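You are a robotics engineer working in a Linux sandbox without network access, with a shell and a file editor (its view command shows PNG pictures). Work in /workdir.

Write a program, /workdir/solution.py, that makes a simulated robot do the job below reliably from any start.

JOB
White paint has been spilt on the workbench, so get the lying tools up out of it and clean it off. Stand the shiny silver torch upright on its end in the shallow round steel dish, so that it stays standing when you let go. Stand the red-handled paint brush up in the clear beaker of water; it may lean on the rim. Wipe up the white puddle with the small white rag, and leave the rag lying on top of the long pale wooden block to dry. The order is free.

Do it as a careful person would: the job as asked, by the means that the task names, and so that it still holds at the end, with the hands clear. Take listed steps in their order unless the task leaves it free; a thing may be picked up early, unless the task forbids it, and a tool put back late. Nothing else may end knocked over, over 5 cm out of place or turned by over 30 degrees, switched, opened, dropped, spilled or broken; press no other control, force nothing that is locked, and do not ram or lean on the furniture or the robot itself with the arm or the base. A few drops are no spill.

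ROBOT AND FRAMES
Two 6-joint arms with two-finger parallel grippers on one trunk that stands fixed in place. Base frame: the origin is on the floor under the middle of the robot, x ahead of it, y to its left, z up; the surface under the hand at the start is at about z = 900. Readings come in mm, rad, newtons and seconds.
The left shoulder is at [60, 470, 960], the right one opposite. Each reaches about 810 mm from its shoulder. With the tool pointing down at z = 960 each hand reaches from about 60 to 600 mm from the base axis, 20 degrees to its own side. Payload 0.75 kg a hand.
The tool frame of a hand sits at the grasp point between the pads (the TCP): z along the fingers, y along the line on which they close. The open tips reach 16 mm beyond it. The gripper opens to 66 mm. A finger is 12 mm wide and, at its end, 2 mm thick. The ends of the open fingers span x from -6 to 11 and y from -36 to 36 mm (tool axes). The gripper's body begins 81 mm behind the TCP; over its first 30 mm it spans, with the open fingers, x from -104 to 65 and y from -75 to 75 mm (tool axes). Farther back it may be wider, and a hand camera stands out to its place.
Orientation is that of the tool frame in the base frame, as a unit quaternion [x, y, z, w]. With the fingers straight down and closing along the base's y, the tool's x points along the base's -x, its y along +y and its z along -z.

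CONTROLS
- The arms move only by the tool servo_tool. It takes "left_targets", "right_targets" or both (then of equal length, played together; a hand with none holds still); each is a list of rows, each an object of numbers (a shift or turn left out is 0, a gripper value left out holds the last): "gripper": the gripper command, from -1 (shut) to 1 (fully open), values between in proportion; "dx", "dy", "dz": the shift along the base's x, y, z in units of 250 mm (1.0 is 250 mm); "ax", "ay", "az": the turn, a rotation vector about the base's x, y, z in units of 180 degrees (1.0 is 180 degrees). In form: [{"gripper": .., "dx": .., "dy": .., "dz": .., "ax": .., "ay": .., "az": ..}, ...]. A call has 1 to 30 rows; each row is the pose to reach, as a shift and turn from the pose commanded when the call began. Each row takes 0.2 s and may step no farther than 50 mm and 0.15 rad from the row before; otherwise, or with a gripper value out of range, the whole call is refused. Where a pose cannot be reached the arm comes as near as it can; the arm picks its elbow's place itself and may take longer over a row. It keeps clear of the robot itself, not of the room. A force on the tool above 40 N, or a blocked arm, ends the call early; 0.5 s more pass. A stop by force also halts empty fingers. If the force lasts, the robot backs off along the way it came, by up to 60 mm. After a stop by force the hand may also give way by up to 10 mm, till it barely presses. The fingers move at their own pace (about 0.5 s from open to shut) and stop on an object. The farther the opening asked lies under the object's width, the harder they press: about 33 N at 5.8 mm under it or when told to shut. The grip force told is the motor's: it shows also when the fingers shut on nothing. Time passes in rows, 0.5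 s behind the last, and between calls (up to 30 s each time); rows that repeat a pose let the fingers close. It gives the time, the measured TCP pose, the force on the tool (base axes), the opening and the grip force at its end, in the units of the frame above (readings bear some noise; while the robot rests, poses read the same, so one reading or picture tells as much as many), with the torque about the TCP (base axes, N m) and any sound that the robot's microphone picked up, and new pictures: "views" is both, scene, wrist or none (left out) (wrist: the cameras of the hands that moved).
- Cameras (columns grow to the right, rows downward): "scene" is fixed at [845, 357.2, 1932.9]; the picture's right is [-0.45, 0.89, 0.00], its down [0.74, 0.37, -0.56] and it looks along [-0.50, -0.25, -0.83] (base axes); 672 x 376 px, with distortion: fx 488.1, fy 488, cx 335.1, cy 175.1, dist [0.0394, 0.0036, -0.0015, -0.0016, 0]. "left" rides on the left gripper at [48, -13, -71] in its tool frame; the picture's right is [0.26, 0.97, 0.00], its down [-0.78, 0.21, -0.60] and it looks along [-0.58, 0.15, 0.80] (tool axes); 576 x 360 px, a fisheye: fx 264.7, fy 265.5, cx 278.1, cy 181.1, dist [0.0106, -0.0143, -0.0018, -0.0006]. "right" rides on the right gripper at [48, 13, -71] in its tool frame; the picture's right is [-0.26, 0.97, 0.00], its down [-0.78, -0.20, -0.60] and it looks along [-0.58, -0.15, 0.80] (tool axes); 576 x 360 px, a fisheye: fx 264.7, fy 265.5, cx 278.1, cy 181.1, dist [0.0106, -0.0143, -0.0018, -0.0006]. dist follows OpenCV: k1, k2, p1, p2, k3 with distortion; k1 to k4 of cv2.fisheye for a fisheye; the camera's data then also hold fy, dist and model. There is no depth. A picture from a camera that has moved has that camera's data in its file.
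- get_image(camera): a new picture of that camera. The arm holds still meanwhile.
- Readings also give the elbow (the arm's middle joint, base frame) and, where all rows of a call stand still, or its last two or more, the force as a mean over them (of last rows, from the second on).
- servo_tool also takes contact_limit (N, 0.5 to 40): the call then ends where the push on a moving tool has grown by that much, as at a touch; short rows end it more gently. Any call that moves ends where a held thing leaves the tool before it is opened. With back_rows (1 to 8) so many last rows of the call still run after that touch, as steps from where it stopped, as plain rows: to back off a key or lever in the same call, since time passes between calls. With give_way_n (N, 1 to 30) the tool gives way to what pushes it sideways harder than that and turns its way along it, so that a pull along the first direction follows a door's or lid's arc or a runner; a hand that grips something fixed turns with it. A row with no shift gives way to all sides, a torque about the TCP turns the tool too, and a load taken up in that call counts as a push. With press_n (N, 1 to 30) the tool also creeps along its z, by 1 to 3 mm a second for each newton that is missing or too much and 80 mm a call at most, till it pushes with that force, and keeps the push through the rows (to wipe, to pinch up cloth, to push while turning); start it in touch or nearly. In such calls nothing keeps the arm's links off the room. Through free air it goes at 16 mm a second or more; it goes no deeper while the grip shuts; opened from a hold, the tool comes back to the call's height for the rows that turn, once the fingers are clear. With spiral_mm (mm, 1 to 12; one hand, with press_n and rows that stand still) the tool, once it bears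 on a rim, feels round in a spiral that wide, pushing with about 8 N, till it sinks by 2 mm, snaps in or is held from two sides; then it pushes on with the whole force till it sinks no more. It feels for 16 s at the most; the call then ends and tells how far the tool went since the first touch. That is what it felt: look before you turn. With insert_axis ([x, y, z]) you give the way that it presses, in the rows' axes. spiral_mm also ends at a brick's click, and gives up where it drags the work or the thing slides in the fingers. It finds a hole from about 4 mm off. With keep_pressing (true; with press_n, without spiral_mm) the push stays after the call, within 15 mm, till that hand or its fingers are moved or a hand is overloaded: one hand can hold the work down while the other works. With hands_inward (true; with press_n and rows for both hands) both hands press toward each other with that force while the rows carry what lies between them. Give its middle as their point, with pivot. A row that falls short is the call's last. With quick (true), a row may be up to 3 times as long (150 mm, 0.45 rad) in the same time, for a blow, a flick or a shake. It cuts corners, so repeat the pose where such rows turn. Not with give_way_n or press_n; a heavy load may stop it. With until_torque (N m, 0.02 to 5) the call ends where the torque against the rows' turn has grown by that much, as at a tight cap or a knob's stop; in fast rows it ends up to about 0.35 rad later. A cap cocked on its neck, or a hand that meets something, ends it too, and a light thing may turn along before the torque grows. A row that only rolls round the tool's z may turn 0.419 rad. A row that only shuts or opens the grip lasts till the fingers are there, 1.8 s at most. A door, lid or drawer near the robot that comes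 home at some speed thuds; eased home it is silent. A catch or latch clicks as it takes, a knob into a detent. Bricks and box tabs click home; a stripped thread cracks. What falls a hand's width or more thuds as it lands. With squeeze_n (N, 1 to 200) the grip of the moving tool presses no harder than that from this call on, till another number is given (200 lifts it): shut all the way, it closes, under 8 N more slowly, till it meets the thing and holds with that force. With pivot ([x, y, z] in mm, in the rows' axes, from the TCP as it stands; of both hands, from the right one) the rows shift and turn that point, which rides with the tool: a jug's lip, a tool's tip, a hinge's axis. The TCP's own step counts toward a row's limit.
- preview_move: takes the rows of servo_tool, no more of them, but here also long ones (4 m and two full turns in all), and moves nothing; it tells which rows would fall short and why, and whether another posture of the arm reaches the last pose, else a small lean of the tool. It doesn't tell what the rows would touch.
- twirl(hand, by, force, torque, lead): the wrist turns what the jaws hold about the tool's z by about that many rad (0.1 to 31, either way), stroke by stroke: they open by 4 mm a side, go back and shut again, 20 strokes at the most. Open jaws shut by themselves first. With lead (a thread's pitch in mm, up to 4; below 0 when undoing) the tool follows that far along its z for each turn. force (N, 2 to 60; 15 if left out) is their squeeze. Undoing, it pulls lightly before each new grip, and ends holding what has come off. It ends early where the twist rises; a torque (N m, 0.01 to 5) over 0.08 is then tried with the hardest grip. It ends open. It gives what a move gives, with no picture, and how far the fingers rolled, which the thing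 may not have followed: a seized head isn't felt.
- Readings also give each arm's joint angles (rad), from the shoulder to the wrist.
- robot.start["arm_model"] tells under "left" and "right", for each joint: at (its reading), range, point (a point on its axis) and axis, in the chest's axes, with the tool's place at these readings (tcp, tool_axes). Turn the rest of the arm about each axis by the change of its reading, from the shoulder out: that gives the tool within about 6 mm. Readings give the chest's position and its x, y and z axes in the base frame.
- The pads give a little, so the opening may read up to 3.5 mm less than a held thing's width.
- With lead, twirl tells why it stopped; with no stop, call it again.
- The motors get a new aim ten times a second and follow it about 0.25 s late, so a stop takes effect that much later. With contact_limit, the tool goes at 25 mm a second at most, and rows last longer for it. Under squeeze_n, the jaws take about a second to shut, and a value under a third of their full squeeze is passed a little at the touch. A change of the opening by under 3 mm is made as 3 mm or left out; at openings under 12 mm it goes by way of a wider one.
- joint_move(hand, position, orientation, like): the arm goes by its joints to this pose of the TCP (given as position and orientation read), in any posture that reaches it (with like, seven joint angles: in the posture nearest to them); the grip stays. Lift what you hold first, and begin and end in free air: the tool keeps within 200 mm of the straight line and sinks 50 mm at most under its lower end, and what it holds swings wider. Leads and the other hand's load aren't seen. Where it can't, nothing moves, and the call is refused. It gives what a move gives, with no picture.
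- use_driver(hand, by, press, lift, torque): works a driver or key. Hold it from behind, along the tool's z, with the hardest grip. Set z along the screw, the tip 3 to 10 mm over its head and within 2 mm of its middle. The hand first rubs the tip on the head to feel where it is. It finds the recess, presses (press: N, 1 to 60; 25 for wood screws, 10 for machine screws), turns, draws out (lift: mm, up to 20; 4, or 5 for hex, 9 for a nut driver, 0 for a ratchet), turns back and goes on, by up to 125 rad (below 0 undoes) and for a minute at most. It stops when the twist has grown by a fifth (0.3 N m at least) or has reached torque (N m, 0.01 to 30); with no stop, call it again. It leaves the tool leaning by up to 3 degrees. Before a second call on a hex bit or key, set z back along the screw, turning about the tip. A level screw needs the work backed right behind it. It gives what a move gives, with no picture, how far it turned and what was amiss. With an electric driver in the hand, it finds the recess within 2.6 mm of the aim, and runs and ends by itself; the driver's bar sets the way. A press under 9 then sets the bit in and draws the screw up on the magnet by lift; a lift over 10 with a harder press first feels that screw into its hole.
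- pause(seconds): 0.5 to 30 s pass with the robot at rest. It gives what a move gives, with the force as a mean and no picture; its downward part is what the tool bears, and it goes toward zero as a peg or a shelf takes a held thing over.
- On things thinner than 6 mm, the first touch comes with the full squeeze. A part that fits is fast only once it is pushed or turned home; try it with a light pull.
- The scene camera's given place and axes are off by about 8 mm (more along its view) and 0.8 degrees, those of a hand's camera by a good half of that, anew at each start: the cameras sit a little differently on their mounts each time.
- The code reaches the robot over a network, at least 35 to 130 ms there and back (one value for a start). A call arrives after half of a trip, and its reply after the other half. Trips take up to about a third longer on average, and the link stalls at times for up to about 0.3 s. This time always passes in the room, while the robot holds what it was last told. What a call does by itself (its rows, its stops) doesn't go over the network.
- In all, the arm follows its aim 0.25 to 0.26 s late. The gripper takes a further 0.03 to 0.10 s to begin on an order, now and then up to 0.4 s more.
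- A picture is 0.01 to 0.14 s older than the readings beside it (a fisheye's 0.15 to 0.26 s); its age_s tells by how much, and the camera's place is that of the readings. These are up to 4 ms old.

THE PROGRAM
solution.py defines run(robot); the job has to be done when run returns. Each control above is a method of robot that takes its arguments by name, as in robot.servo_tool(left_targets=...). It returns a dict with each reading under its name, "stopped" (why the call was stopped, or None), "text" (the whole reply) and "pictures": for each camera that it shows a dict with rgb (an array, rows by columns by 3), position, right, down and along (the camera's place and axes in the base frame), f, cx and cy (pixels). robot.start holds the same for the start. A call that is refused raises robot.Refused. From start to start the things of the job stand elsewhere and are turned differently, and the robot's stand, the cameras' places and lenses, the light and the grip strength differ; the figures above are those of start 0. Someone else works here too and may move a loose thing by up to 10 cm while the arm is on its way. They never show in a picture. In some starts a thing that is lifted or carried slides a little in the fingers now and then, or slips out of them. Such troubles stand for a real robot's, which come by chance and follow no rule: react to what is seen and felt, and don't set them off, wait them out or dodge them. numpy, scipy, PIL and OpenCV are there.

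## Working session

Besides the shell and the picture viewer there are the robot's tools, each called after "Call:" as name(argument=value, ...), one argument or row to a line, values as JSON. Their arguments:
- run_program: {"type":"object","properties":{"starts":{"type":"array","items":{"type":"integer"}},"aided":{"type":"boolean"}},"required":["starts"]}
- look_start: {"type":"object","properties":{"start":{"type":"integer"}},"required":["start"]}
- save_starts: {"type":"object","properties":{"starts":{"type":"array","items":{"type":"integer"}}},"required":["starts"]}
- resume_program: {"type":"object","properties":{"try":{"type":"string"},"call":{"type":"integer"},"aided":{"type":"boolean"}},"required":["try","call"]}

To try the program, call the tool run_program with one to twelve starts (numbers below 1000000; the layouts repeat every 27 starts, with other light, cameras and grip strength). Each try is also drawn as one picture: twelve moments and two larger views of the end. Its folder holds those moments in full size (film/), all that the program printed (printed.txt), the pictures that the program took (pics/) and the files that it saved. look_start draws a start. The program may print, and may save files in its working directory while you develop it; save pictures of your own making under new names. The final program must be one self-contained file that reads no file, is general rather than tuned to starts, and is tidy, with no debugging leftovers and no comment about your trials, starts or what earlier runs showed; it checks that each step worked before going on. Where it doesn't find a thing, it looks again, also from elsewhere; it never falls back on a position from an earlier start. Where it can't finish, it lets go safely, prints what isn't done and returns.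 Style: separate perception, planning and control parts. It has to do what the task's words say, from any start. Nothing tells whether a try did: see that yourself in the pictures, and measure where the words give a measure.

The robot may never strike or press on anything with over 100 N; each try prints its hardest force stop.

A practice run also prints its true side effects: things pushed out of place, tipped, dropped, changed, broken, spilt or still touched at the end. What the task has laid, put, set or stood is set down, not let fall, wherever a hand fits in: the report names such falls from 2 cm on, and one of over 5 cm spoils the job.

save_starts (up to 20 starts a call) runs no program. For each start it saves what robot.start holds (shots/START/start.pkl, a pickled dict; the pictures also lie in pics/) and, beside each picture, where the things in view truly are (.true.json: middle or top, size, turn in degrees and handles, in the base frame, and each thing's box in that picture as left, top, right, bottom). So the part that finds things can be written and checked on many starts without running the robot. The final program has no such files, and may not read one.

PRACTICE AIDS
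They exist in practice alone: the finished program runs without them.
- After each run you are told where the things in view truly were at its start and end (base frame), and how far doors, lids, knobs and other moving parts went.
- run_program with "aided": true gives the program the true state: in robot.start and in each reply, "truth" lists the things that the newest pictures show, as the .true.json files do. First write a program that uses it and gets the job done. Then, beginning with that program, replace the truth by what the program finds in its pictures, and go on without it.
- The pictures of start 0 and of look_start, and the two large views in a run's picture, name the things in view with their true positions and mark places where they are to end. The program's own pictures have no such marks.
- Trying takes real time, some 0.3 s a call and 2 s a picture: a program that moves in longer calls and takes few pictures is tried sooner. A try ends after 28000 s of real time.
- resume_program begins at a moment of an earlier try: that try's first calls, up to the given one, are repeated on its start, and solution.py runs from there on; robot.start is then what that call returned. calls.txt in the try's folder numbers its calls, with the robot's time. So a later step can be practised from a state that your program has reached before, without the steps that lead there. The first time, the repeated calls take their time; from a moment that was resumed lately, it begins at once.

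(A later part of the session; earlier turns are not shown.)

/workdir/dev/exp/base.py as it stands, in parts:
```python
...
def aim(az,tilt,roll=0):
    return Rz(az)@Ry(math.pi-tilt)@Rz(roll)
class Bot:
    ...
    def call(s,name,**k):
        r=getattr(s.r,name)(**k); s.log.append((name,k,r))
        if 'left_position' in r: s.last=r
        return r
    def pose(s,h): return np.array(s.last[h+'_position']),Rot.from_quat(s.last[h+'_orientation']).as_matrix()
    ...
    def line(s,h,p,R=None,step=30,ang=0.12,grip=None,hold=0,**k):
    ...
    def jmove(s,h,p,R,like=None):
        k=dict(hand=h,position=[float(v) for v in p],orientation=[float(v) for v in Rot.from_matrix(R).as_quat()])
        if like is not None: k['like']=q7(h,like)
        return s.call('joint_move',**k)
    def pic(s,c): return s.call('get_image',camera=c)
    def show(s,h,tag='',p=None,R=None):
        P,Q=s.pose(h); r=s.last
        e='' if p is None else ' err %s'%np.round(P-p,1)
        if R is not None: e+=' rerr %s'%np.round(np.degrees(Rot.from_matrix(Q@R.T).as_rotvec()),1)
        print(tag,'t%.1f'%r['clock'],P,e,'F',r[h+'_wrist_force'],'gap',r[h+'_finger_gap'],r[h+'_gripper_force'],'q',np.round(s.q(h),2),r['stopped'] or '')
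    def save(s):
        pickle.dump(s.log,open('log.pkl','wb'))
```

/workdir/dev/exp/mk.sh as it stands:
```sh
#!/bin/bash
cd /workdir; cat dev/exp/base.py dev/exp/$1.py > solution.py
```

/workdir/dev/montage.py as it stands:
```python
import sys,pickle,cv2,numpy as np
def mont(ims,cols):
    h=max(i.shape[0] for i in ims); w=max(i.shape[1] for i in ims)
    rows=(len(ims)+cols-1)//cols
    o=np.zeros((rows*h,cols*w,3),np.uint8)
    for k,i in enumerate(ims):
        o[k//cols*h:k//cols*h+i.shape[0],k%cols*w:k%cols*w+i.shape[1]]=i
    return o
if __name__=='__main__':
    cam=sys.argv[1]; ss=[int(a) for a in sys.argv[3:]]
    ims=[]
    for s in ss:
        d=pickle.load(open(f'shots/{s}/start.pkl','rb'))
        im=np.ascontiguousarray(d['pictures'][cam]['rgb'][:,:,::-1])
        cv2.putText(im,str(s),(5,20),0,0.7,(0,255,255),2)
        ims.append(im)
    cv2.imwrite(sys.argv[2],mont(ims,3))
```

View /workdir/view/m0.png

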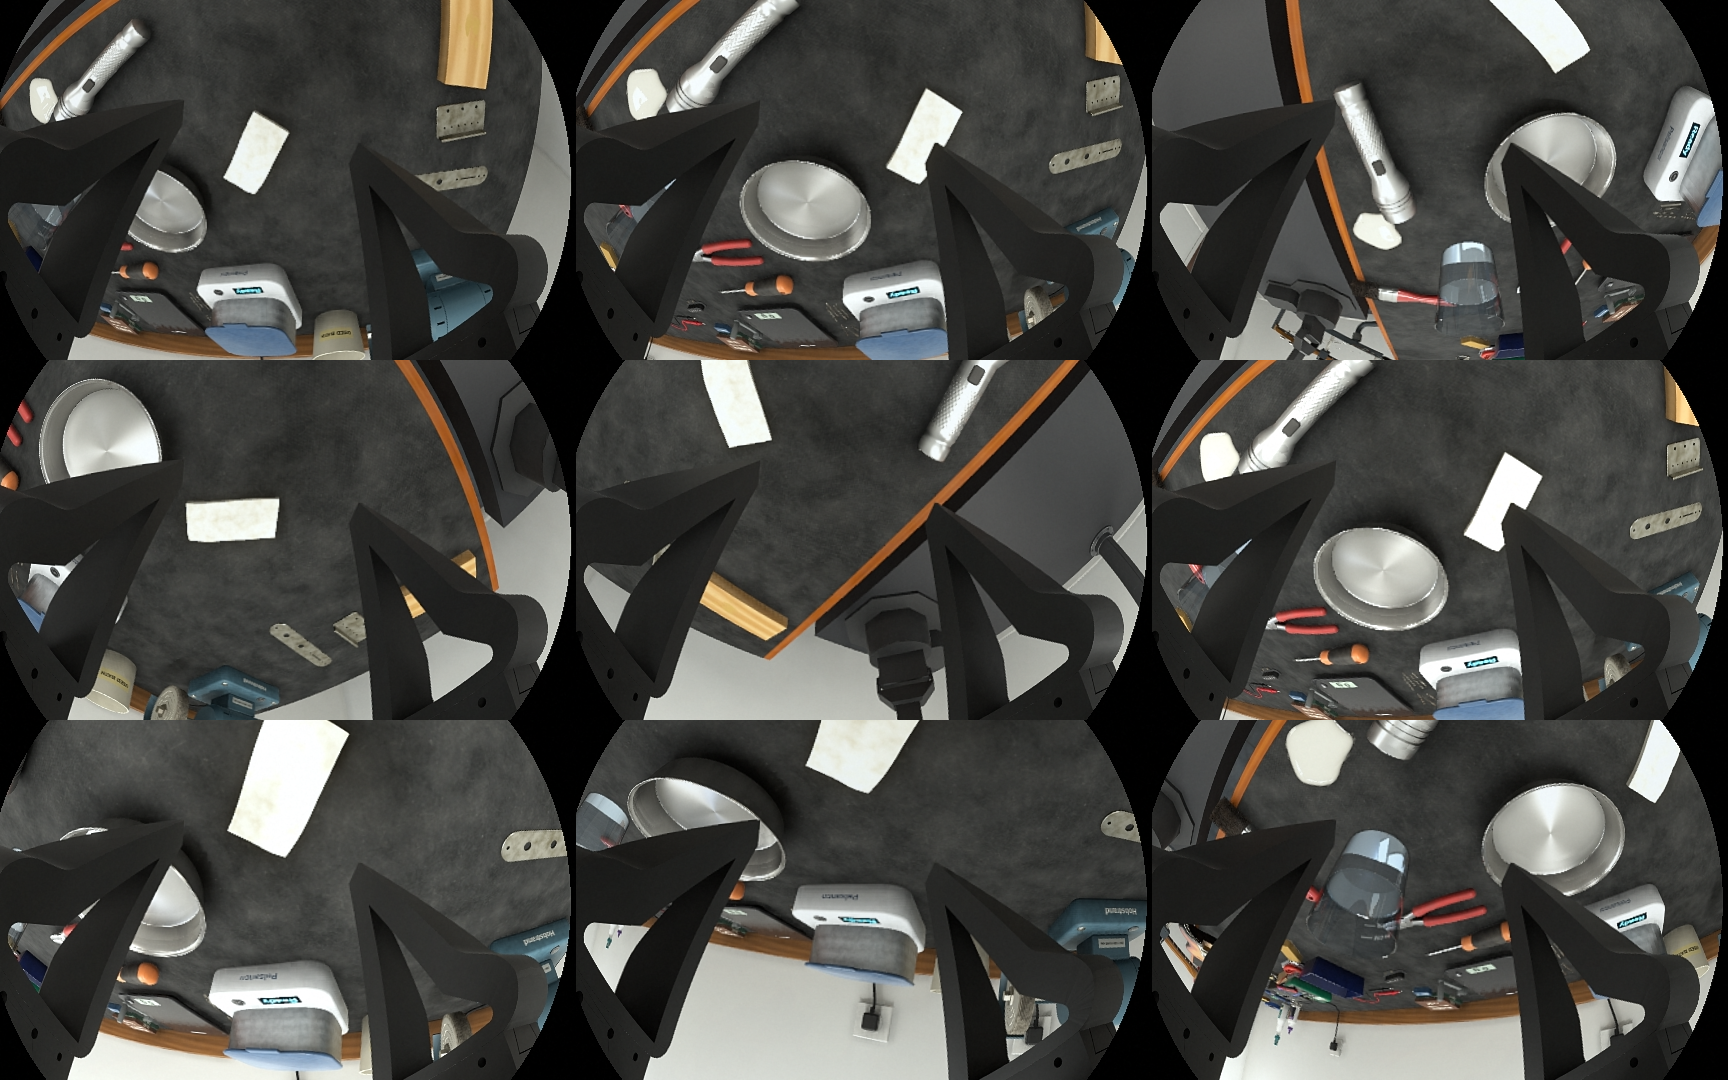

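```bash
cd /workdir; cat > dev/cam.py <<'E'
import numpy as np, cv2, pickle, math
from scipy.spatial.transform import Rotation as Rot
class Cam:
    def __init__(s,p):
        s.rgb=p['rgb']; s.pos=np.array(p['position'],float)
        R=np.array([p['right'],p['down'],p['along']],float).T; u,_,v=np.linalg.svd(R); s.R=u@v
        s.f=np.array([p['f'],p.get('fy',p['f'])]); s.c=np.array([p['cx'],p['cy']]); s.k=np.array(p['dist']); s.fish=p['model']=='fisheye'
    def moved(s,x):
        import copy; o=copy.copy(s); o.pos=s.pos+x[:3]; o.R=Rot.from_rotvec(x[3:]).as_matrix()@s.R; return o
    def proj(s,P):
        q=(np.asarray(P,float)-s.pos)@s.R; k=s.k
        if s.fish:
            r=np.hypot(q[...,0],q[...,1])+1e-9; t=np.arctan2(r,q[...,2]); t=np.minimum(t,1.5); t2=t*t
            d=t*(1+t2*(k[0]+t2*(k[1]+t2*(k[2]+t2*k[3]))))
            return q[...,:2]*(d/r)[...,None]*s.f+s.c
        z=np.maximum(q[...,2],1e-3); x,y=q[...,0]/z,q[...,1]/z; r2=x*x+y*y; g=1+r2*(k[0]+r2*(k[1]+r2*k[4]))
        return np.stack([x*g+2*k[2]*x*y+k[3]*(r2+2*x*x),y*g+k[2]*(r2+2*y*y)+2*k[3]*x*y],-1)*s.f+s.c
    def ray_cam(s,uv):
        m=(np.asarray(uv,float)-s.c)/s.f; k=s.k
        if s.fish:
            d=np.linalg.norm(m,axis=-1)+1e-9; t=d.copy()
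            for _ in range(8):
                t2=t*t; t=d/(1+t2*(k[0]+t2*(k[1]+t2*(k[2]+t2*k[3]))))
            return np.concatenate([m*(np.sin(t)/d)[...,None],np.cos(t)[...,None]],-1)
        x,y=m[...,0].copy(),m[...,1].copy()
        for _ in range(8):
            r2=x*x+y*y; g=1+r2*(k[0]+r2*(k[1]+r2*k[4]))
            x,y=(m[...,0]-2*k[2]*x*y-k[3]*(r2+2*x*x))/g,(m[...,1]-k[2]*(r2+2*y*y)-2*k[3]*x*y)/g
        v=np.stack([x,y,np.ones_like(x)],-1); return v/np.linalg.norm(v,axis=-1,keepdims=True)
    def hit(s,uv,z):
        d=s.ray_cam(uv)@s.R.T; return s.pos+d*((z-s.pos[2])/d[...,2])[...,None]
    def ortho(s,img,x0,x1,y0,y1,res=1.,z=900,interp=cv2.INTER_LINEAR):
        X,Y=np.meshgrid(np.arange(x0,x1,res),np.arange(y0,y1,res),indexing='ij')
        uv=s.proj(np.stack([X,Y,np.full_like(X,z)],-1)).astype(np.float32)
        return cv2.remap(img,uv[...,0],uv[...,1],interp)
def pics(log):
    out=[]; last=None
    for i,(n,k,r) in enumerate(log):
        if 'left_position' in r: last=r
        for c,p in r.get('pictures',{}).items(): out.append((i,c,p,last,r.get('truth')))
    return out
E
python3 - <<'E'
import sys; sys.path.insert(0,'/workdir/dev')
from cam import *; from montage import mont
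log=pickle.load(open('/workdir/runs/003_start0/log.pkl','rb'))
ims=[]
for i,c,p,last,tr in pics(log):
    if c=='right': continue
    C=Cam(p); o=C.ortho(C.rgb,200.,750,-200,600,1.5)[:,:,::-1].copy()
    o=np.clip(o*1.6,0,255).astype(np.uint8)
    pts=np.array([[442.0, 257.0], [514.0, 193.0], [547.0, 223.0], [475.0, 287.0]])
    cv2.polylines(o,[np.int32((pts-[200,-200])[:,::-1]/1.5)],True,(0,0,255))
    ims.append(o)
cv2.imwrite('/workdir/view/m0.png',mont(ims[:12],4))
print([ (t['name'],t.get('box')) for t in log[3][2]['truth']] if isinstance(log[3][2]['truth'],list) else log[3][2]['truth'])
E
```

```text
[('torch', None), ('steel parts dish', None), ('paint brush', None), ('water beaker', None), ('white rag', None), ('maple offcut', None), ('old bridge plate', None), ('dull control plate', None), ('sanding block', None), ('inner neck holder bar', None), ('guitar neck', None), ('black meter plug', None), ('cleaner start key', None), ('buffing wheel', None), ('neck screw', None), ('red meter plug', None)]
```

View /workdir/view/m0.png

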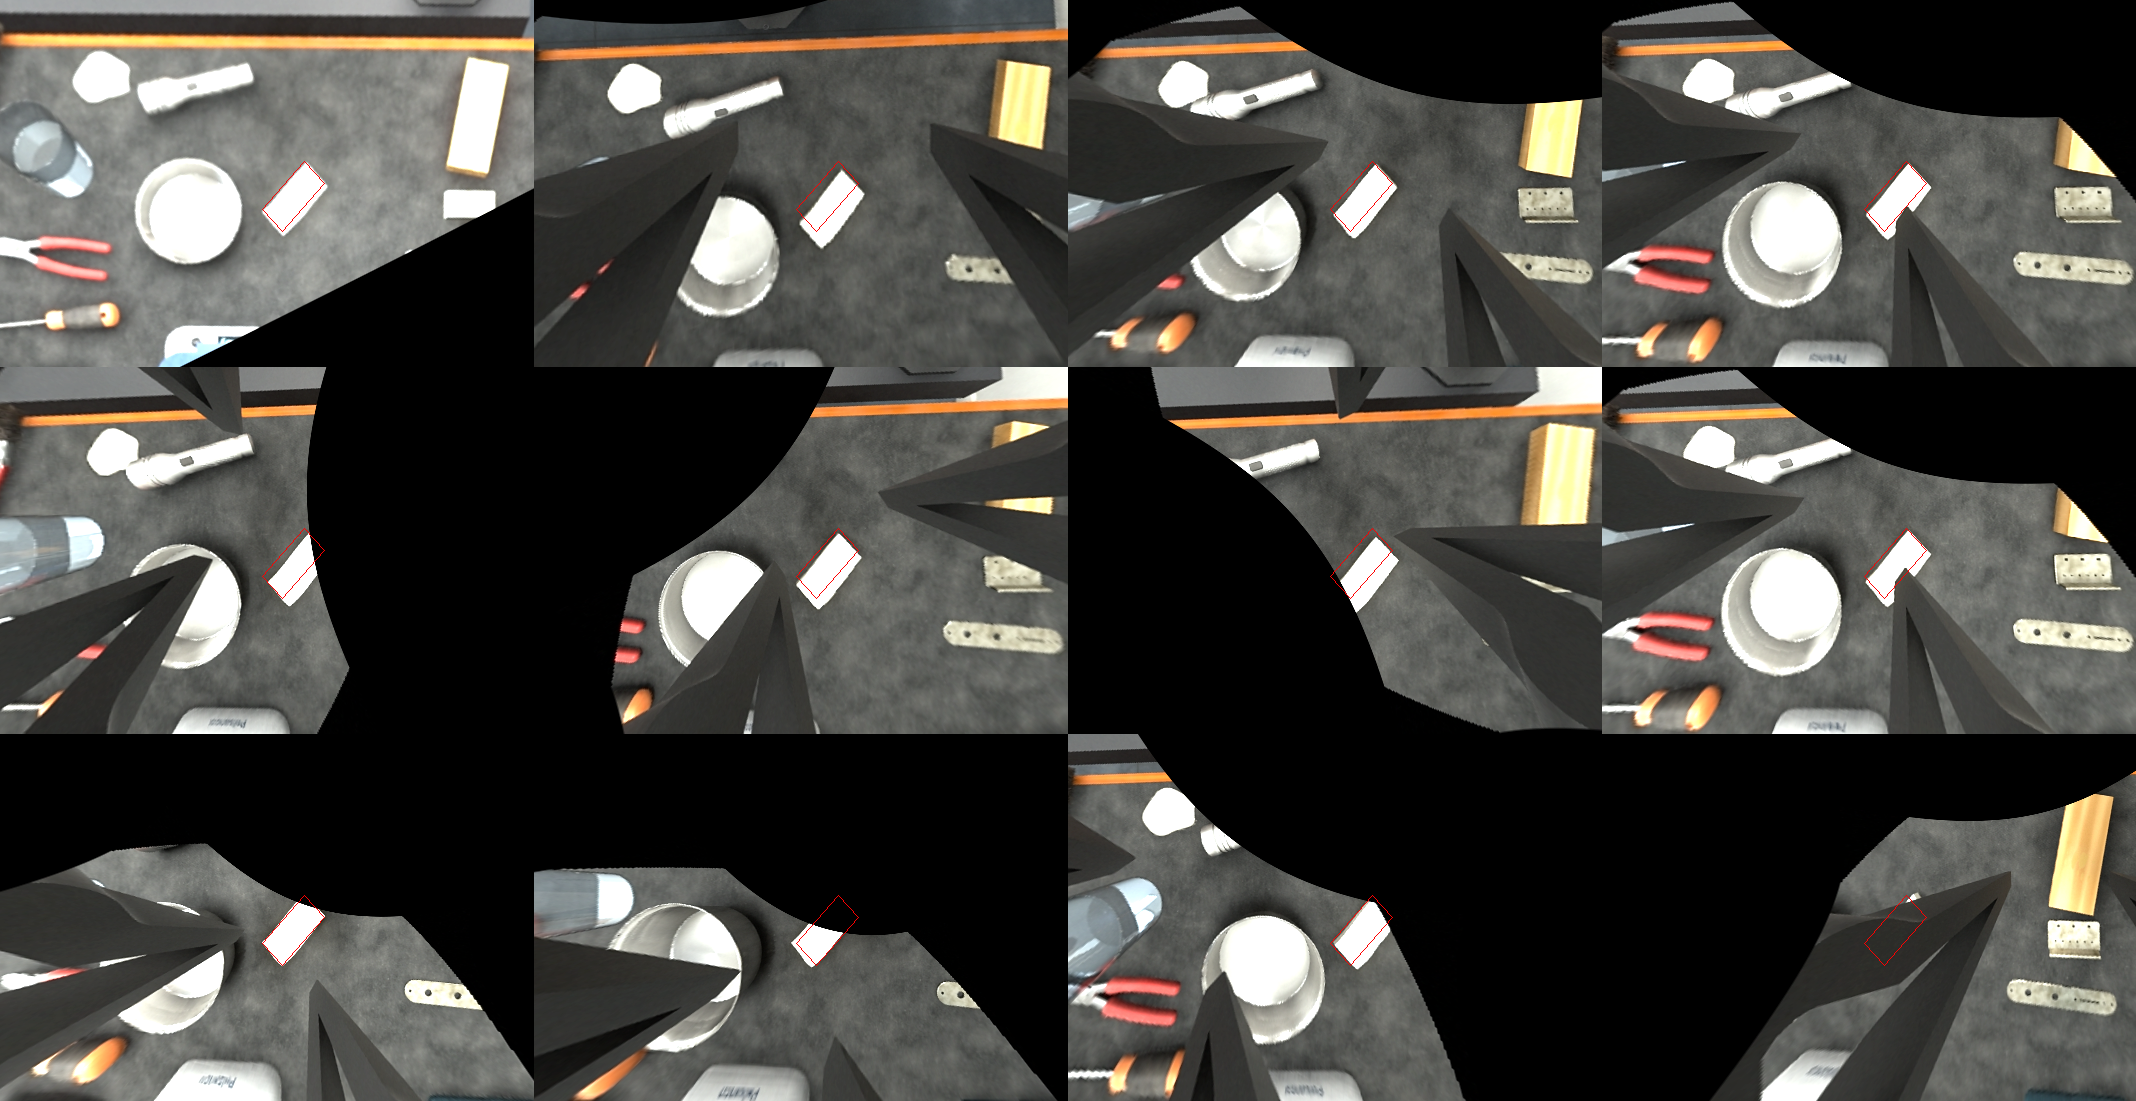

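```bash
cd /workdir; cat > dev/reg.py <<'E'
import sys; sys.path.insert(0,'/workdir/dev')
from cam import *
from scipy.optimize import least_squares
X0,X1,Y0,Y1=230.,800.,-650.,650.
def tex(C,res):
    g=C.rgb.astype(np.float32); gray=g.mean(2); sat=(g.max(2)-g.min(2))/(gray+10)
    med=np.median(gray[gray>15])
    ok=(gray>12)&(gray<med*2.0)&(sat<0.3)
    ok=cv2.erode(ok.astype(np.uint8),np.ones((5,5)),borderValue=0).astype(np.float32)
    L=np.log(cv2.GaussianBlur(gray,(0,0),0.7)+5)
    o=C.ortho(L,X0,X1,Y0,Y1,res); m=(C.ortho(ok,X0,X1,Y0,Y1,res)>0.99).astype(np.float32)
    X,Y=np.meshgrid(np.arange(X0,X1,res),np.arange(Y0,Y1,res),indexing='ij')
    m*= (np.hypot(X-C.pos[0],Y-C.pos[1])<2.0*(C.pos[2]-900))
    b=lambda s:cv2.GaussianBlur(o*m,(0,0),s/res)/(cv2.GaussianBlur(m,(0,0),s/res)+1e-3)
    d=(b(1.5)-b(7))*m
    return np.clip(d,-0.08,0.08),m
def match(A,B,res,search,half=24,thr=0.55):
    (a,ma),(b,mb)=A,B; h=int(half/res); s=int(search/res); out=[]
    for i in range(h,a.shape[0]-h,h):
        for j in range(h,a.shape[1]-h,h):
            if ma[i-h:i+h+1,j-h:j+h+1].mean()<0.85 or mb[i-h:i+h+1,j-h:j+h+1].mean()<0.5: continue
            i0,j0=max(0,i-h-s),max(0,j-h-s)
            r=cv2.matchTemplate(b[i0:i+h+s+1,j0:j+h+s+1],a[i-h:i+h+1,j-h:j+h+1],cv2.TM_CCOEFF_NORMED)
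            _,v,_,(x,y)=cv2.minMaxLoc(r)
            if v<thr or x in(0,r.shape[1]-1) or y in (0,r.shape[0]-1): continue
            dx=0.5*(r[y,x-1]-r[y,x+1])/(r[y,x-1]-2*v+r[y,x+1]); dy=0.5*(r[y-1,x]-r[y+1,x])/(r[y-1,x]-2*v+r[y+1,x])
            out.append([X0+i*res,Y0+j*res,X0+(i0+y+dy+h)*res,Y0+(j0+x+dx+h)*res,v])
    return np.array(out).reshape(-1,5)
def ba(cams,sig,iters=((2.,36),(2.,12),(1.5,5)),verbose=True):
    n=len(cams); x=np.zeros((n,6)); sig=np.array(sig)
    for res,search in iters:
        cur=[c.moved(v) for c,v in zip(cams,x)]; T=[tex(c,res) for c in cur]; M=[]
        for i in range(n):
            for j in range(i+1,n):
                m=match(T[i],T[j],res,search)
                if len(m)<5: continue
                z=np.full((len(m),1),900.)
                M.append((i,j,cur[i].ray_cam(cur[i].proj(np.hstack([m[:,:2],z]))),cur[j].ray_cam(cur[j].proj(np.hstack([m[:,2:4],z])))))
        def hit(c,r): d=r@c.R.T; return (c.pos+d*((900-c.pos[2])/d[:,2:]))[:,:2]
        def resid(v):
            v=v.reshape(n,6); cs=[c.moved(u) for c,u in zip(cams,v)]
            return np.concatenate([(hit(cs[i],a)-hit(cs[j],b)).ravel() for i,j,a,b in M]+[(v/sig).ravel()*0.3])
        for fs in ((8,3,1) if search>20 else (1,0.5)):
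            x=least_squares(resid,x.ravel(),loss='cauchy',f_scale=fs,x_scale=np.tile([1,1,1,.005,.005,.005],n),max_nfev=15).x.reshape(n,6)
        r=resid(x.ravel())[:-6*n].reshape(-1,2); e=np.linalg.norm(r,axis=1)
        cnt=np.zeros(n,int); sc=np.zeros(n,int); k=0
        for i,j,a,b in M:
            g=(e[k:k+len(a)]<1.5).sum(); k+=len(a); cnt[i]+=g; cnt[j]+=g
            if i==0: sc[j]+=g
        if verbose: print('matches',len(e),'inl',(e<1.5).mean().round(2),'med',np.median(e).round(2),cnt,sc)
    return x,cnt
if __name__=='__main__':
    np.set_printoptions(precision=1,suppress=True,linewidth=200)
    log=pickle.load(open(sys.argv[1]+'/log.pkl','rb')); P=[p for p in pics(log) if p[1]!='right' and (p[1]!='scene' or p[0]==0)]
    cams=[Cam(p[2]) for p in P]
    sig=[[8,8,8,.014,.014,.014] if p[1]=='scene' else [8,8,8,.06,.06,.06] for p in P]
    x,cnt=ba(cams,sig)
    for p,c,v,k in zip(P,cams,x,cnt):
        if p[1]=='scene': print('scene',v[:3],np.degrees(v[3:])); continue
        tcp=np.array(p[3][p[1]+'_position']); Rt=Rot.from_quat(p[3][p[1]+'_orientation']).as_matrix()
        d=v[:3]+Rot.from_rotvec(v[3:]).apply(tcp-c.pos)-(tcp-c.pos)
        print(p[0],k,'tcp err',d,'rot base',np.degrees(v[3:]),'rot tool',np.degrees(v[3:])@Rt,'q',np.array(p[3][p[1]+'_joint angles']))
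E
time python3 dev/reg.py runs/003_start0
```

```text
matches 5470 inl 1.0 med 0.0 [1048 1340 1018 1130  693  996  710 1105  664  399  490  556  791] [  0 155 123 109  83  99  89 104  59  38  57  55  77]
matches 0 inl nan med nan [0 0 0 0 0 0 0 0 0 0 0 0 0] [0 0 0 0 0 0 0 0 0 0 0 0 0]
matches 578 inl 0.85 med 0.33 [  0  94 165 207  34  67  55 212  30  21   8  20  73] [0 0 0 0 0 0 0 0 0 0 0 0 0]
scene [  12.5   -0.  -888.6] [0. 0. 0.]
0 94 tcp err [-0.5 -1.8 -0.4] rot base [-0.3  1.9 -0.4] rot tool [0.3 1.9 0.5] q [0.9 0.  0.  1.  0.  2.1 0.9]
3 165 tcp err [-1.2 -2.4 -0.9] rot base [-1.2  1.3  0.3] rot tool [ 1.7  0.6 -0.3] q [ 0.5  0.1  0.   1.3  0.   1.7 -0. ]
6 207 tcp err [ 1.3  1.3 -1.5] rot base [-1.3  1.6  0. ] rot tool [ 2.   0.6 -0. ] q [ 0.7  0.3  0.   1.1 -0.   1.7  0.1]
9 34 tcp err [ 0.4 -7.2 -2. ] rot base [-0.6  1.8  0.2] rot tool [ 1.6 -1.  -0.2] q [ 0.7  0.3  0.   1.1  0.   1.7 -1.1]
12 67 tcp err [-3.   5.  -1.9] rot base [-0.9  1.6  0.1] rot tool [-0.2  1.9 -0. ] q [0.7 0.3 0.  1.1 0.  1.7 1.3]
15 55 tcp err [-9.2  0.6  0.9] rot base [-1.1  2.1 -0. ] rot tool [-2.4  0.2  0. ] q [ 0.7  0.3  0.   1.1 -0.   1.7  2.7]
18 212 tcp err [ 1.9  1.1 -0.5] rot base [-1.2  1.9  0.1] rot tool [ 2.1  0.8 -0.1] q [0.7 0.3 0.  1.1 0.  1.7 0.1]
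21 30 tcp err [-1.6 -3.4 -1.5] rot base [-0.3  1.9 -0.4] rot tool [1.3 1.4 0.2] q [ 0.5  0.3  0.   1.4  0.   1.3 -0.1]
24 21 tcp err [ 0.1 -0.5 -3.6] rot base [0.  1.7 0.1] rot tool [ 0.7  1.4 -0.6] q [ 0.5  0.1  0.   1.8  0.1  0.7 -0.2]
27 8 tcp err [-1.9  0.1 -1.5] rot base [-0.2  0.5 -0.5] rot tool [0.6 0.1 0.3] q [ 0.9  0.4  0.   1.  -0.   1.5  0. ]
30 20 tcp err [-2.4 -3.5  1.9] rot base [-1.6  1.2 -0.8] rot tool [1.6 1.2 0.8] q [-0.  -0.1  0.   1.9  0.   1.4 -0. ]
31 73 tcp err [-5.5 -3.4 -6.9] rot base [-1.9  1.   0.6] rot tool [ 1.9  1.  -0.6] q [-0.  -0.1  0.   1.6  0.   1.7 -0. ]/workdir/dev/reg.py:50: RuntimeWarning: Mean of empty slice.
  if verbose: print('matches',len(e),'inl',(e<1.5).mean().round(2),'med',np.median(e).round(2),cnt,sc)
numpy/_core/_methods.py:144: RuntimeWarning: invalid value encountered in scalar divide
  ret = ret.dtype.type(ret / rcount)
numpy/_core/fromnumeric.py:3860: RuntimeWarning: Mean of empty slice.
  return _methods._mean(a, axis=axis, dtype=dtype,

real	0m12.284s
user	0m18.416s
sys	0m0.464s
```

```bash
cd /workdir; python3 - <<'E'
s=open('dev/reg.py').read()
s=s.replace("[(hit(cs[i],a)-hit(cs[j],b)).ravel() for i,j,a,b in M]","[(hit(cs[i],a)-hit(cs[j],b)).ravel()*np.sqrt((cams[i].pos[2]-900)*(cams[j].pos[2]-900)/abs((cs[i].pos[2]-900)*(cs[j].pos[2]-900))) for i,j,a,b in M]")
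s=s.replace("def resid(v):","def resid(v,w=0.3):").replace("[(v/sig).ravel()*0.3])","[(v/sig).ravel()*w])")
s=s.replace("x=least_squares(resid,x.ravel(),loss='cauchy',f_scale=fs,","""def loss(z,fs=fs):
                rho=np.array([fs*fs*np.log1p(z/fs/fs),1/(1+z/fs/fs),0*z]); rho[0,-6*n:]=z[-6*n:]; rho[1,-6*n:]=1; return rho
            x=least_squares(resid,x.ravel(),args=(1.0,),loss=loss,""")
open('dev/reg.py','w').write(s)
E
time python3 dev/reg.py runs/003_start0
```

```text
matches 5470 inl 0.83 med 0.47 [ 941 1137  872  813  559  925  641  792  513  373  390  461  669] [  0 138 113  92  71  94  85  94  52  37  45  49  71]
matches 5346 inl 0.9 med 0.34 [1007 1179  940  878  557  953  645  835  524  392  391  560  769] [  0 152 119  99  77  94  89  97  52  34  49  62  83]
matches 5084 inl 0.94 med 0.32 [1006 1186  916  841  559  933  644  824  529  382  408  563  771] [  0 155 118  96  78  90  90  95  50  35  52  59  88]
scene [-10.   -4.9  -0.8] [0.1 0.1 0.9]
0 1186 tcp err [-1.8  1.6  2.9] rot base [-1.   2.4 -1.9] rot tool [1.  2.4 1.9] q [0.9 0.  0.  1.  0.  2.1 0.9]
3 916 tcp err [-1.2 -2.7  1.8] rot base [-2.2  2.  -1.1] rot tool [2.9 0.7 1.1] q [ 0.5  0.1  0.   1.3  0.   1.7 -0. ]
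6 841 tcp err [ 0.2 -1.7  1.5] rot base [-1.8  2.4 -1.1] rot tool [2.8 1.  1.1] q [ 0.7  0.3  0.   1.1 -0.   1.7  0.1]
9 559 tcp err [-1.2 -8.4  2. ] rot base [-1.8  2.5 -1.1] rot tool [ 2.  -2.4  1.1] q [ 0.7  0.3  0.   1.1  0.   1.7 -1.1]
12 933 tcp err [-4.7  1.5  2.8] rot base [-1.5  2.5 -1. ] rot tool [-0.2  2.9  1. ] q [0.7 0.3 0.  1.1 0.  1.7 1.3]
15 644 tcp err [-10.6  -2.8   1.6] rot base [-1.2  2.8 -1.1] rot tool [-3.  -0.   1.1] q [ 0.7  0.3  0.   1.1 -0.   1.7  2.7]
18 824 tcp err [ 0.6 -2.   2.4] rot base [-1.7  2.7 -1. ] rot tool [2.9 1.3 1.1] q [0.7 0.3 0.  1.1 0.  1.7 0.1]
21 529 tcp err [ 0.2 -2.3  3.8] rot base [-2.   1.5 -0.4] rot tool [ 2.5  0.1 -0.1] q [ 0.5  0.3  0.   1.4  0.   1.3 -0.1]
24 382 tcp err [ 2.4 -0.  -0.1] rot base [-1.2  1.4  0.2] rot tool [ 1.3  0.5 -1.2] q [ 0.5  0.1  0.   1.8  0.1  0.7 -0.2]
27 408 tcp err [ 2.7 -1.9  4.2] rot base [-1.2  1.9 -1.4] rot tool [2.6 0.3 0.7] q [ 0.9  0.4  0.   1.  -0.   1.5  0. ]
30 563 tcp err [-3.1 -4.1  1.1] rot base [-2.7  0.9 -0.3] rot tool [2.7 0.9 0.3] q [-0.  -0.1  0.   1.9  0.   1.4 -0. ]
31 771 tcp err [-2.9 -3.5 -9.3] rot base [-2.8  1.1 -0.8] rot tool [2.8 1.1 0.8] q [-0.  -0.1  0.   1.6  0.   1.7 -0. ]
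real	0m24.564s
user	0m38.678s
sys	0m0.460s
```

```bash
cd /workdir
cat > dev/exp/e2.py <<'E'
def run(robot):
    b=Bot(robot)
    try:
        h='left'; cmd=[b.pose(h)[0].copy()]
        def mv(d,n=1,hold=0,**k):
            d=np.array(d,float)
            rows=[dict(zip(('dx','dy','dz'),map(float,d*min(i,n)/n/250))) for i in range(1,n+1+hold)]
            r=b.call('servo_tool',left_targets=rows,**k); cmd[0]=cmd[0]+d; b.show(h,'mv %s n%d'%(d,n),cmd[0]); return r
        def pause(t): b.call('pause',seconds=t); b.show(h,'   pause',cmd[0])
        mv((100,100,-150),6); pause(0.5); pause(1); pause(3)
        for i in range(5): mv((0,0,-3))
        pause(2)
        for i in range(5): mv((0,0,3))
        pause(2)
        for i in range(4): mv((3,0,0))
        for i in range(4): mv((-3,0,0))
        for i in range(3): mv((0,3,0))
        mv((0,0,-100),5); pause(1); pause(2)
        r=mv((0,0,-60),12,contact_limit=8); print(r['text'][:300]); pause(1)
        b.pic('left')
        for i in range(5): mv((0,0,-3))
        b.pic('left')
        for i in range(6): mv((0,0,4))
        mv((0,0,150),5)
        b.line('left',(350,100,1100),aim(-0.8,0)); 
        # right camera looks at the left gripper
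        b.jmove('right',(330,-130,1200),aim(1.3,1.0)); b.show('right'); b.call('pause',seconds=1)
        for roll in (0,-0.8,0.8,2.3):
            b.line('left',(350,100,1100),aim(-0.8,0,roll)); b.call('pause',seconds=0.5); b.pic('right')
    finally: b.save()
E
dev/exp/mk.sh e2
```

```text
(no output)
```

Call:
run_program(
  starts=[0],
  aided=true,
)

```text
start 0: the program ran to its end; ended at 73 s after 61 calls; force stops 0; side effects: none; picture: runs/004_start0/film.png
truly, at the start (base frame, mm): torch middle [336.0, 98.0, 922.0], turned -74.0 degrees; steel parts dish middle [525.0, 92.0, 921.0], turned -100.0 degrees; paint brush middle [343.0, -238.0, 908.0], turned 171.0 degrees; water beaker middle [453.0, -102.0, 960.0], turned 68.0 degrees; white rag middle [495.0, 241.0, 903.0], its own corners [[442.0, 257.0, 903.0], [514.0, 193.0, 903.0], [547.0, 223.0, 903.0], [475.0, 287.0, 903.0]], 100% lying open; maple offcut middle [374.0, 509.0, 910.0], turned -11.0 degrees; sanding block middle [528.0, -539.0, 910.0], turned -42.0 degrees; inner neck holder bar middle [159.0, -807.0, 1020.0], turned to -0.0 degrees (shut 0.0, open 110.0); guitar neck middle [104.0, -771.0, 992.0], turned -21.0 degrees; black meter plug middle [597.0, -670.0, 967.0], turned -86.0 degrees; neck screw middle [496.0, -748.0, 920.0], turned -111.0 degrees; red meter plug middle [606.0, -688.0, 967.0], turned -86.0 degrees; high E guitar string middle [224.0, -824.0, 944.0]; B guitar string middle [200.0, -821.0, 941.0]; G guitar string middle [182.0, -815.0, 933.0]; neck screw middle [516.0, -741.0, 903.0], turned -110.0 degrees
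truly, at the end (base frame, mm): torch middle [336.0, 98.0, 922.0], turned -74.0 degrees; steel parts dish middle [525.0, 92.0, 921.0], turned -100.0 degrees; paint brush middle [343.0, -238.0, 908.0], turned 171.0 degrees; water beaker middle [453.0, -102.0, 960.0], turned 68.0 degrees; white rag middle [495.0, 241.0, 903.0], its own corners [[442.0, 257.0, 903.0], [514.0, 193.0, 903.0], [547.0, 223.0, 903.0], [475.0, 287.0, 903.0]], 100% lying open; maple offcut middle [374.0, 509.0, 910.0], turned -11.0 degrees; pliers middle [572.0, -120.0, 908.0], turned -98.0 degrees; cleaner start key middle [713.0, 105.0, 940.0], slid to -0.0 (shut 0.0, open 2.0); cross screwdriver middle [680.0, -120.0, 915.0], turned -84.0 degrees
truly, parts that move: inner neck holder bar turns from 0 (shut) to 110 (open) degrees: -0 at the start, -0 to -0 on the way, -0 at the end; cleaner start key slides from 0 (shut) to 2 (open) mm: -0 at the start, -0 to -0 on the way, -0 at the end; buffing wheel turns from 0 (shut) to 360 (open) degrees: 0 at the start, 0 to 0 on the way, 0 at the end; buffer power key slides from 0 (shut) to 2 (open) mm: -0 at the start, -0 to -0 on the way, -0 at the end
3.1 334.9 916.9]  err [-2.4  2.5 19.5] F [-6.0, 3.2, -4.5] gap 66.0 0.0 q [-0.4   0.05  2.   -0.    1.08 -0.4 ] stopped in row 11 (left hand): the force on the tool changed by as much as was asked; the commanded pose now lies on the row's line, as far along as the tool got
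clock: 39.5
left_position: [373.1, 334.9, 916.9]
left_orientation: [-0.001, 1.0, -0.001, 0.001]
left_wrist_force: [-6.0, 3.2, -4.5]
left_torque: [-0.17, -0.34, 0.06]
left_finger_gap: 66.0
left_gripper_force: 0.0
left_joint angles: [0.405, 0.052, 0.0, 2.004, 0.002, 1.084, 0.405]
left_elbow: [129.0, 4
   pause t41.1 [371.7 335.  917. ]  err [-3.8  2.6 19.6] F [-5.6, 3.1, -1.7] gap 66.0 0.0 q [-0.4   0.05  2.   -0.    1.09 -0.4 ] 
mv [ 0.  0. -3.] n1 t42.1 [371.8 334.9 917. ]  err [-3.7  2.5 22.6] F [-2.7, 1.4, 4.0] gap 66.0 0.0 q [-0.4   0.05  2.   -0.    1.09 -0.4 ] 
mv [ 0.  0. -3.] n1 t43.0 [372.8 334.7 916.8]  err [-2.7  2.3 25.4] F [-1.1, 0.2, 8.3] gap 66.0 0.0 q [-0.4   0.05  2.   -0.    1.09 -0.41] 
mv [ 0.  0. -3.] n1 t43.8 [373.2 334.8 916.6]  err [-2.3  2.4 28.2] F [1.6, -1.3, 17.2] gap 66.0 0.0 q [-0.4   0.05  2.   -0.    1.08 -0.41] 
mv [ 0.  0. -3.] n1 t44.6 [373.2 334.8 916.6]  err [-2.3  2.4 31.2] F [3.1, -2.3, 22.1] gap 66.0 0.0 q [-0.4   0.05  2.01 -0.    1.08 -0.41] 
mv [ 0.  0. -3.] n1 t45.4 [373.3 334.9 916.5]  err [-2.2  2.5 34.1] F [0.7, -0.7, 26.3] gap 66.0 0.1 q [-0.4   0.05  2.01 -0.    1.07 -0.42] 
mv [0. 0. 4.] n1 t46.4 [373.2 334.8 916.6]  err [-2.3  2.4 30.2] F [-4.0, 0.9, 16.8] gap 66.0 0.0 q [-0.41  0.05  2.01 -0.    1.07 -0.42] 
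mv [0. 0. 4.] n1 t47.2 [372.7 334.8 916.8]  err [-2.8  2.4 26.4] F [-8.1, 4.3, 3.4] gap 65.8 0.1 q [-0.41  0.05  2.01 -0.    1.07 -0.41] 
mv [0. 0. 4.] n1 t48.0 [371.9 335.4 916.8]  err [-3.6  3.  22.4] F [-8.4, 3.6, -1.0] gap 66.0 0.0 q [-0.41  0.05  2.01 -0.    1.08 -0.4 ] 
mv [0. 0. 4.] n1 t48.9 [370.6 335.6 918.1]  err [-4.9  3.2 19.7] F [-10.5, 4.3, -3.5] gap 66.0 0.0 q [-0.41  0.05  2.   -0.    1.1  -0.4 ] 
mv [0. 0. 4.] n1 t49.7 [370.1 336.2 919.4]  err [-5.4  3.8 17. ] F [-6.6, 2.3, -5.9] gap 66.0 0.2 q [-0.41  0.05  2.   -0.    1.11 -0.4 ] 
mv [0. 0. 4.] n1 t50.5 [369.5 336.4 921. ]  err [-6.   4.  14.6] F [-4.0, 1.5, -7.1] gap 66.0 0.1 q [-0.41  0.05  1.99 -0.    1.12 -0.4 ] 
mv [  0.   0. 150.] n5 t52.2 [ 374.9  333.2 1067. ]  err [-0.6  0.8 10.6] F [0.5, 0.0, -8.7] gap 66.0 0.1 q [-0.41 -0.03  1.59 -0.    1.62 -0.41] 
 t56.3 [ 330.4 -132.3 1197.6]  F [-0.8, -1.7, 5.1] gap 66.0 0.1 q [ 0.67 -0.23  1.66  0.65  0.94 -0.8 ]
```

```bash
cd /workdir; d=$(ls -d runs/* | tail -1); sed 's/ gap.*q \[/ q[/' $d/printed.txt | cut -c1-200; cat > dev/lastpics.py <<'E'
import sys,glob,cv2
sys.path.insert(0,'/workdir/dev')
from montage import mont
d=sys.argv[1]; pat=sys.argv[2]; sl=eval('slice(%s)'%sys.argv[3]) if len(sys.argv)>3 else slice(None); cols=int(sys.argv[4]) if len(sys.argv)>4 else 3
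fs=sorted(glob.glob(f'{d}/pics/*{pat}.png'))[sl]; ims=[]
for f in fs:
    im=cv2.imread(f); cv2.putText(im,f.split('/')[-1][:-4],(4,16),0,0.55,(0,255,255),1); ims.append(im)
cv2.imwrite('/workdir/view/m0.png',mont(ims,cols)); print(len(fs))
E
python3 dev/lastpics.py $d '' 3,None
```

```text
mv [ 100.  100. -150.] n6 t1.8 [ 372.7  323.3 1064.5]  err [-2.8 -0.1  7.1] F [1.1, -1.2, 7.2] q[-0.44 -0.05  1.61 -0.    1.58 -0.44] 
   pause t2.9 [ 373.1  324.3 1063.4]  err [-2.4  0.9  6. ] F [1.4, -1.1, 6.7] q[-0.43 -0.05  1.61 -0.    1.57 -0.43] 
   pause t4.5 [ 373.1  324.4 1063. ]  err [-2.4  1.   5.6] F [0.7, -0.8, 4.7] q[-0.43 -0.05  1.62 -0.    1.57 -0.43] 
   pause t8.1 [ 372.9  324.6 1062.3]  err [-2.6  1.2  4.9] F [-0.7, -0.1, 3.2] q[-0.43 -0.04  1.62 -0.    1.57 -0.43] 
mv [ 0.  0. -3.] n1 t9.0 [ 373.   324.7 1058.7]  err [-2.5  1.3  4.3] F [3.2, -0.6, 6.9] q[-0.43 -0.04  1.63 -0.    1.56 -0.43] 
mv [ 0.  0. -3.] n1 t9.8 [ 373.4  324.6 1056.2]  err [-2.1  1.2  4.8] F [2.9, -0.9, 6.8] q[-0.43 -0.04  1.64 -0.    1.55 -0.43] 
mv [ 0.  0. -3.] n1 t10.6 [ 373.1  325.3 1052.8]  err [-2.4  1.9  4.4] F [2.8, -2.2, 7.4] q[-0.43 -0.04  1.65 -0.    1.54 -0.43] 
mv [ 0.  0. -3.] n1 t11.4 [ 373.1  325.4 1050.2]  err [-2.4  2.   4.8] F [1.9, -1.9, 6.4] q[-0.43 -0.04  1.66 -0.    1.53 -0.43] 
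mv [ 0.  0. -3.] n1 t12.3 [ 373.1  325.5 1046.8]  err [-2.4  2.1  4.4] F [2.9, -2.0, 6.6] q[-0.43 -0.04  1.67 -0.    1.52 -0.43] 
   pause t14.9 [ 372.8  325.5 1046.1]  err [-2.7  2.1  3.7] F [1.5, -1.6, 5.3] q[-0.43 -0.04  1.67 -0.    1.52 -0.43] 
mv [0. 0. 3.] n1 t15.7 [ 372.5  325.7 1046. ]  err [-3.   2.3  0.6] F [-4.0, 1.2, -3.1] q[-0.43 -0.04  1.67 -0.    1.52 -0.43] 
mv [0. 0. 3.] n1 t16.6 [ 372.3  325.8 1048.7]  err [-3.2  2.4  0.3] F [-10.6, 5.5, -7.4] q[-0.43 -0.04  1.66 -0.    1.53 -0.43] 
mv [0. 0. 3.] n1 t17.4 [ 372.6  325.8 1051.6]  err [-2.9  2.4  0.2] F [-11.0, 5.4, -6.8] q[-0.43 -0.04  1.65 -0.    1.54 -0.43] 
mv [0. 0. 3.] n1 t18.2 [ 372.4  325.7 1054. ]  err [-3.1  2.3 -0.4] F [-12.2, 5.3, -8.1] q[-0.43 -0.04  1.64 -0.    1.55 -0.43] 
mv [0. 0. 3.] n1 t19.0 [ 371.9  325.8 1055.7]  err [-3.6  2.4 -1.7] F [-10.5, 4.4, -7.9] q[-0.43 -0.04  1.64 -0.    1.56 -0.43] 
   pause t21.6 [ 372.4  326.1 1056.9]  err [-3.1  2.7 -0.5] F [-7.6, 2.9, -5.5] q[-0.43 -0.04  1.63 -0.    1.56 -0.43] 
mv [3. 0. 0.] n1 t22.5 [ 374.   325.8 1057.9]  err [-4.5  2.4  0.5] F [-13.2, 4.8, -7.6] q[-0.43 -0.04  1.63 -0.    1.57 -0.43] 
mv [3. 0. 0.] n1 t23.3 [ 377.6  325.2 1057.7]  err [-3.9  1.8  0.3] F [-12.5, 4.4, -7.1] q[-0.42 -0.03  1.61 -0.    1.57 -0.42] 
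mv [3. 0. 0.] n1 t24.1 [ 380.4  325.7 1057.9]  err [-4.1  2.3  0.5] F [-12.8, 4.9, -8.0] q[-0.42 -0.02  1.6  -0.    1.57 -0.42] 
mv [3. 0. 0.] n1 t24.9 [ 383.2  325.  1058.1]  err [-4.3  1.6  0.7] F [-12.8, 3.8, -8.1] q[-0.42 -0.01  1.59 -0.    1.57 -0.42] 
mv [-3.  0.  0.] n1 t25.8 [ 383.4  325.5 1057.9]  err [-1.1  2.1  0.5] F [6.1, -3.0, 5.6] q[-0.42 -0.01  1.59 -0.    1.57 -0.42] 
mv [-3.  0.  0.] n1 t26.6 [ 382.1  325.2 1056.5]  err [ 0.6  1.8 -0.9] F [10.0, -3.4, 4.7] q[-0.42 -0.01  1.6  -0.    1.57 -0.42] 
mv [-3.  0.  0.] n1 t27.4 [ 379.2  325.3 1052.1]  err [ 0.7  1.9 -5.3] F [13.8, -5.2, 5.8] q[-0.42 -0.01  1.61 -0.    1.57 -0.42] 
mv [-3.  0.  0.] n1 t28.3 [ 376.4  324.9 1051.6]  err [ 0.9  1.5 -5.8] F [14.5, -5.8, 5.9] q[-0.43 -0.02  1.62 -0.    1.57 -0.42] 
mv [0. 3. 0.] n1 t29.1 [ 375.6  325.7 1052.8]  err [ 0.1 -0.7 -4.6] F [13.7, -7.1, 5.5] q[-0.43 -0.02  1.62 -0.    1.57 -0.42] 
mv [0. 3. 0.] n1 t29.9 [ 375.3  328.8 1052.6]  err [-0.2 -0.6 -4.8] F [13.5, -7.0, 6.3] q[-0.42 -0.03  1.63 -0.    1.57 -0.42] 
mv [0. 3. 0.] n1 t30.8 [ 375.3  331.9 1052.5]  err [-0.2 -0.5 -4.9] F [13.2, -6.2, 5.9] q[-0.41 -0.03  1.64 -0.    1.57 -0.41] 
mv [   0.    0. -100.] n5 t32.4 [373.6 333.7 964.1]  err [-1.9  1.3  6.7] F [1.4, -1.3, 6.3] q[-0.41 -0.    1.9  -0.    1.24 -0.4 ] 
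   pause t34.0 [373.2 333.9 963.1]  err [-2.3  1.5  5.7] F [0.6, -1.2, 5.7] q[-0.41 -0.    1.91 -0.    1.24 -0.4 ] 
   pause t36.6 [373.1 334.1 962.5]  err [-2.4  1.7  5.1] F [0.8, -1.1, 5.2] q[-0.41 -0.    1.91 -0.    1.24 -0.4 ] 
mv [  0.   0. -60.] n12 t39.5 [373.1 334.9 916.9]  err [-2.4  2.5 19.5] F [-6.0, 3.2, -4.5] q[-0.4   0.05  2.   -0.    1.08 -0.4 ] stopped in row 11 (left hand): the force on the tool changed by as mu
clock: 39.5
left_position: [373.1, 334.9, 916.9]
left_orientation: [-0.001, 1.0, -0.001, 0.001]
left_wrist_force: [-6.0, 3.2, -4.5]
left_torque: [-0.17, -0.34, 0.06]
left_finger_gap: 66.0
left_gripper_force: 0.0
left_joint angles: [0.405, 0.052, 0.0, 2.004, 0.002, 1.084, 0.405]
left_elbow: [129.0, 4
   pause t41.1 [371.7 335.  917. ]  err [-3.8  2.6 19.6] F [-5.6, 3.1, -1.7] q[-0.4   0.05  2.   -0.    1.09 -0.4 ] 
mv [ 0.  0. -3.] n1 t42.1 [371.8 334.9 917. ]  err [-3.7  2.5 22.6] F [-2.7, 1.4, 4.0] q[-0.4   0.05  2.   -0.    1.09 -0.4 ] 
mv [ 0.  0. -3.] n1 t43.0 [372.8 334.7 916.8]  err [-2.7  2.3 25.4] F [-1.1, 0.2, 8.3] q[-0.4   0.05  2.   -0.    1.09 -0.41] 
mv [ 0.  0. -3.] n1 t43.8 [373.2 334.8 916.6]  err [-2.3  2.4 28.2] F [1.6, -1.3, 17.2] q[-0.4   0.05  2.   -0.    1.08 -0.41] 
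mv [ 0.  0. -3.] n1 t44.6 [373.2 334.8 916.6]  err [-2.3  2.4 31.2] F [3.1, -2.3, 22.1] q[-0.4   0.05  2.01 -0.    1.08 -0.41] 
mv [ 0.  0. -3.] n1 t45.4 [373.3 334.9 916.5]  err [-2.2  2.5 34.1] F [0.7, -0.7, 26.3] q[-0.4   0.05  2.01 -0.    1.07 -0.42] 
mv [0. 0. 4.] n1 t46.4 [373.2 334.8 916.6]  err [-2.3  2.4 30.2] F [-4.0, 0.9, 16.8] q[-0.41  0.05  2.01 -0.    1.07 -0.42] 
mv [0. 0. 4.] n1 t47.2 [372.7 334.8 916.8]  err [-2.8  2.4 26.4] F [-8.1, 4.3, 3.4] q[-0.41  0.05  2.01 -0.    1.07 -0.41] 
mv [0. 0. 4.] n1 t48.0 [371.9 335.4 916.8]  err [-3.6  3.  22.4] F [-8.4, 3.6, -1.0] q[-0.41  0.05  2.01 -0.    1.08 -0.4 ] 
mv [0. 0. 4.] n1 t48.9 [370.6 335.6 918.1]  err [-4.9  3.2 19.7] F [-10.5, 4.3, -3.5] q[-0.41  0.05  2.   -0.    1.1  -0.4 ] 
mv [0. 0. 4.] n1 t49.7 [370.1 336.2 919.4]  err [-5.4  3.8 17. ] F [-6.6, 2.3, -5.9] q[-0.41  0.05  2.   -0.    1.11 -0.4 ] 
mv [0. 0. 4.] n1 t50.5 [369.5 336.4 921. ]  err [-6.   4.  14.6] F [-4.0, 1.5, -7.1] q[-0.41  0.05  1.99 -0.    1.12 -0.4 ] 
mv [  0.   0. 150.] n5 t52.2 [ 374.9  333.2 1067. ]  err [-0.6  0.8 10.6] F [0.5, 0.0, -8.7] q[-0.41 -0.03  1.59 -0.    1.62 -0.41] 
 t56.3 [ 330.4 -132.3 1197.6]  F [-0.8, -1.7, 5.1] q[ 0.67 -0.23  1.66  0.65  0.94 -0.8 ] 
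6
```

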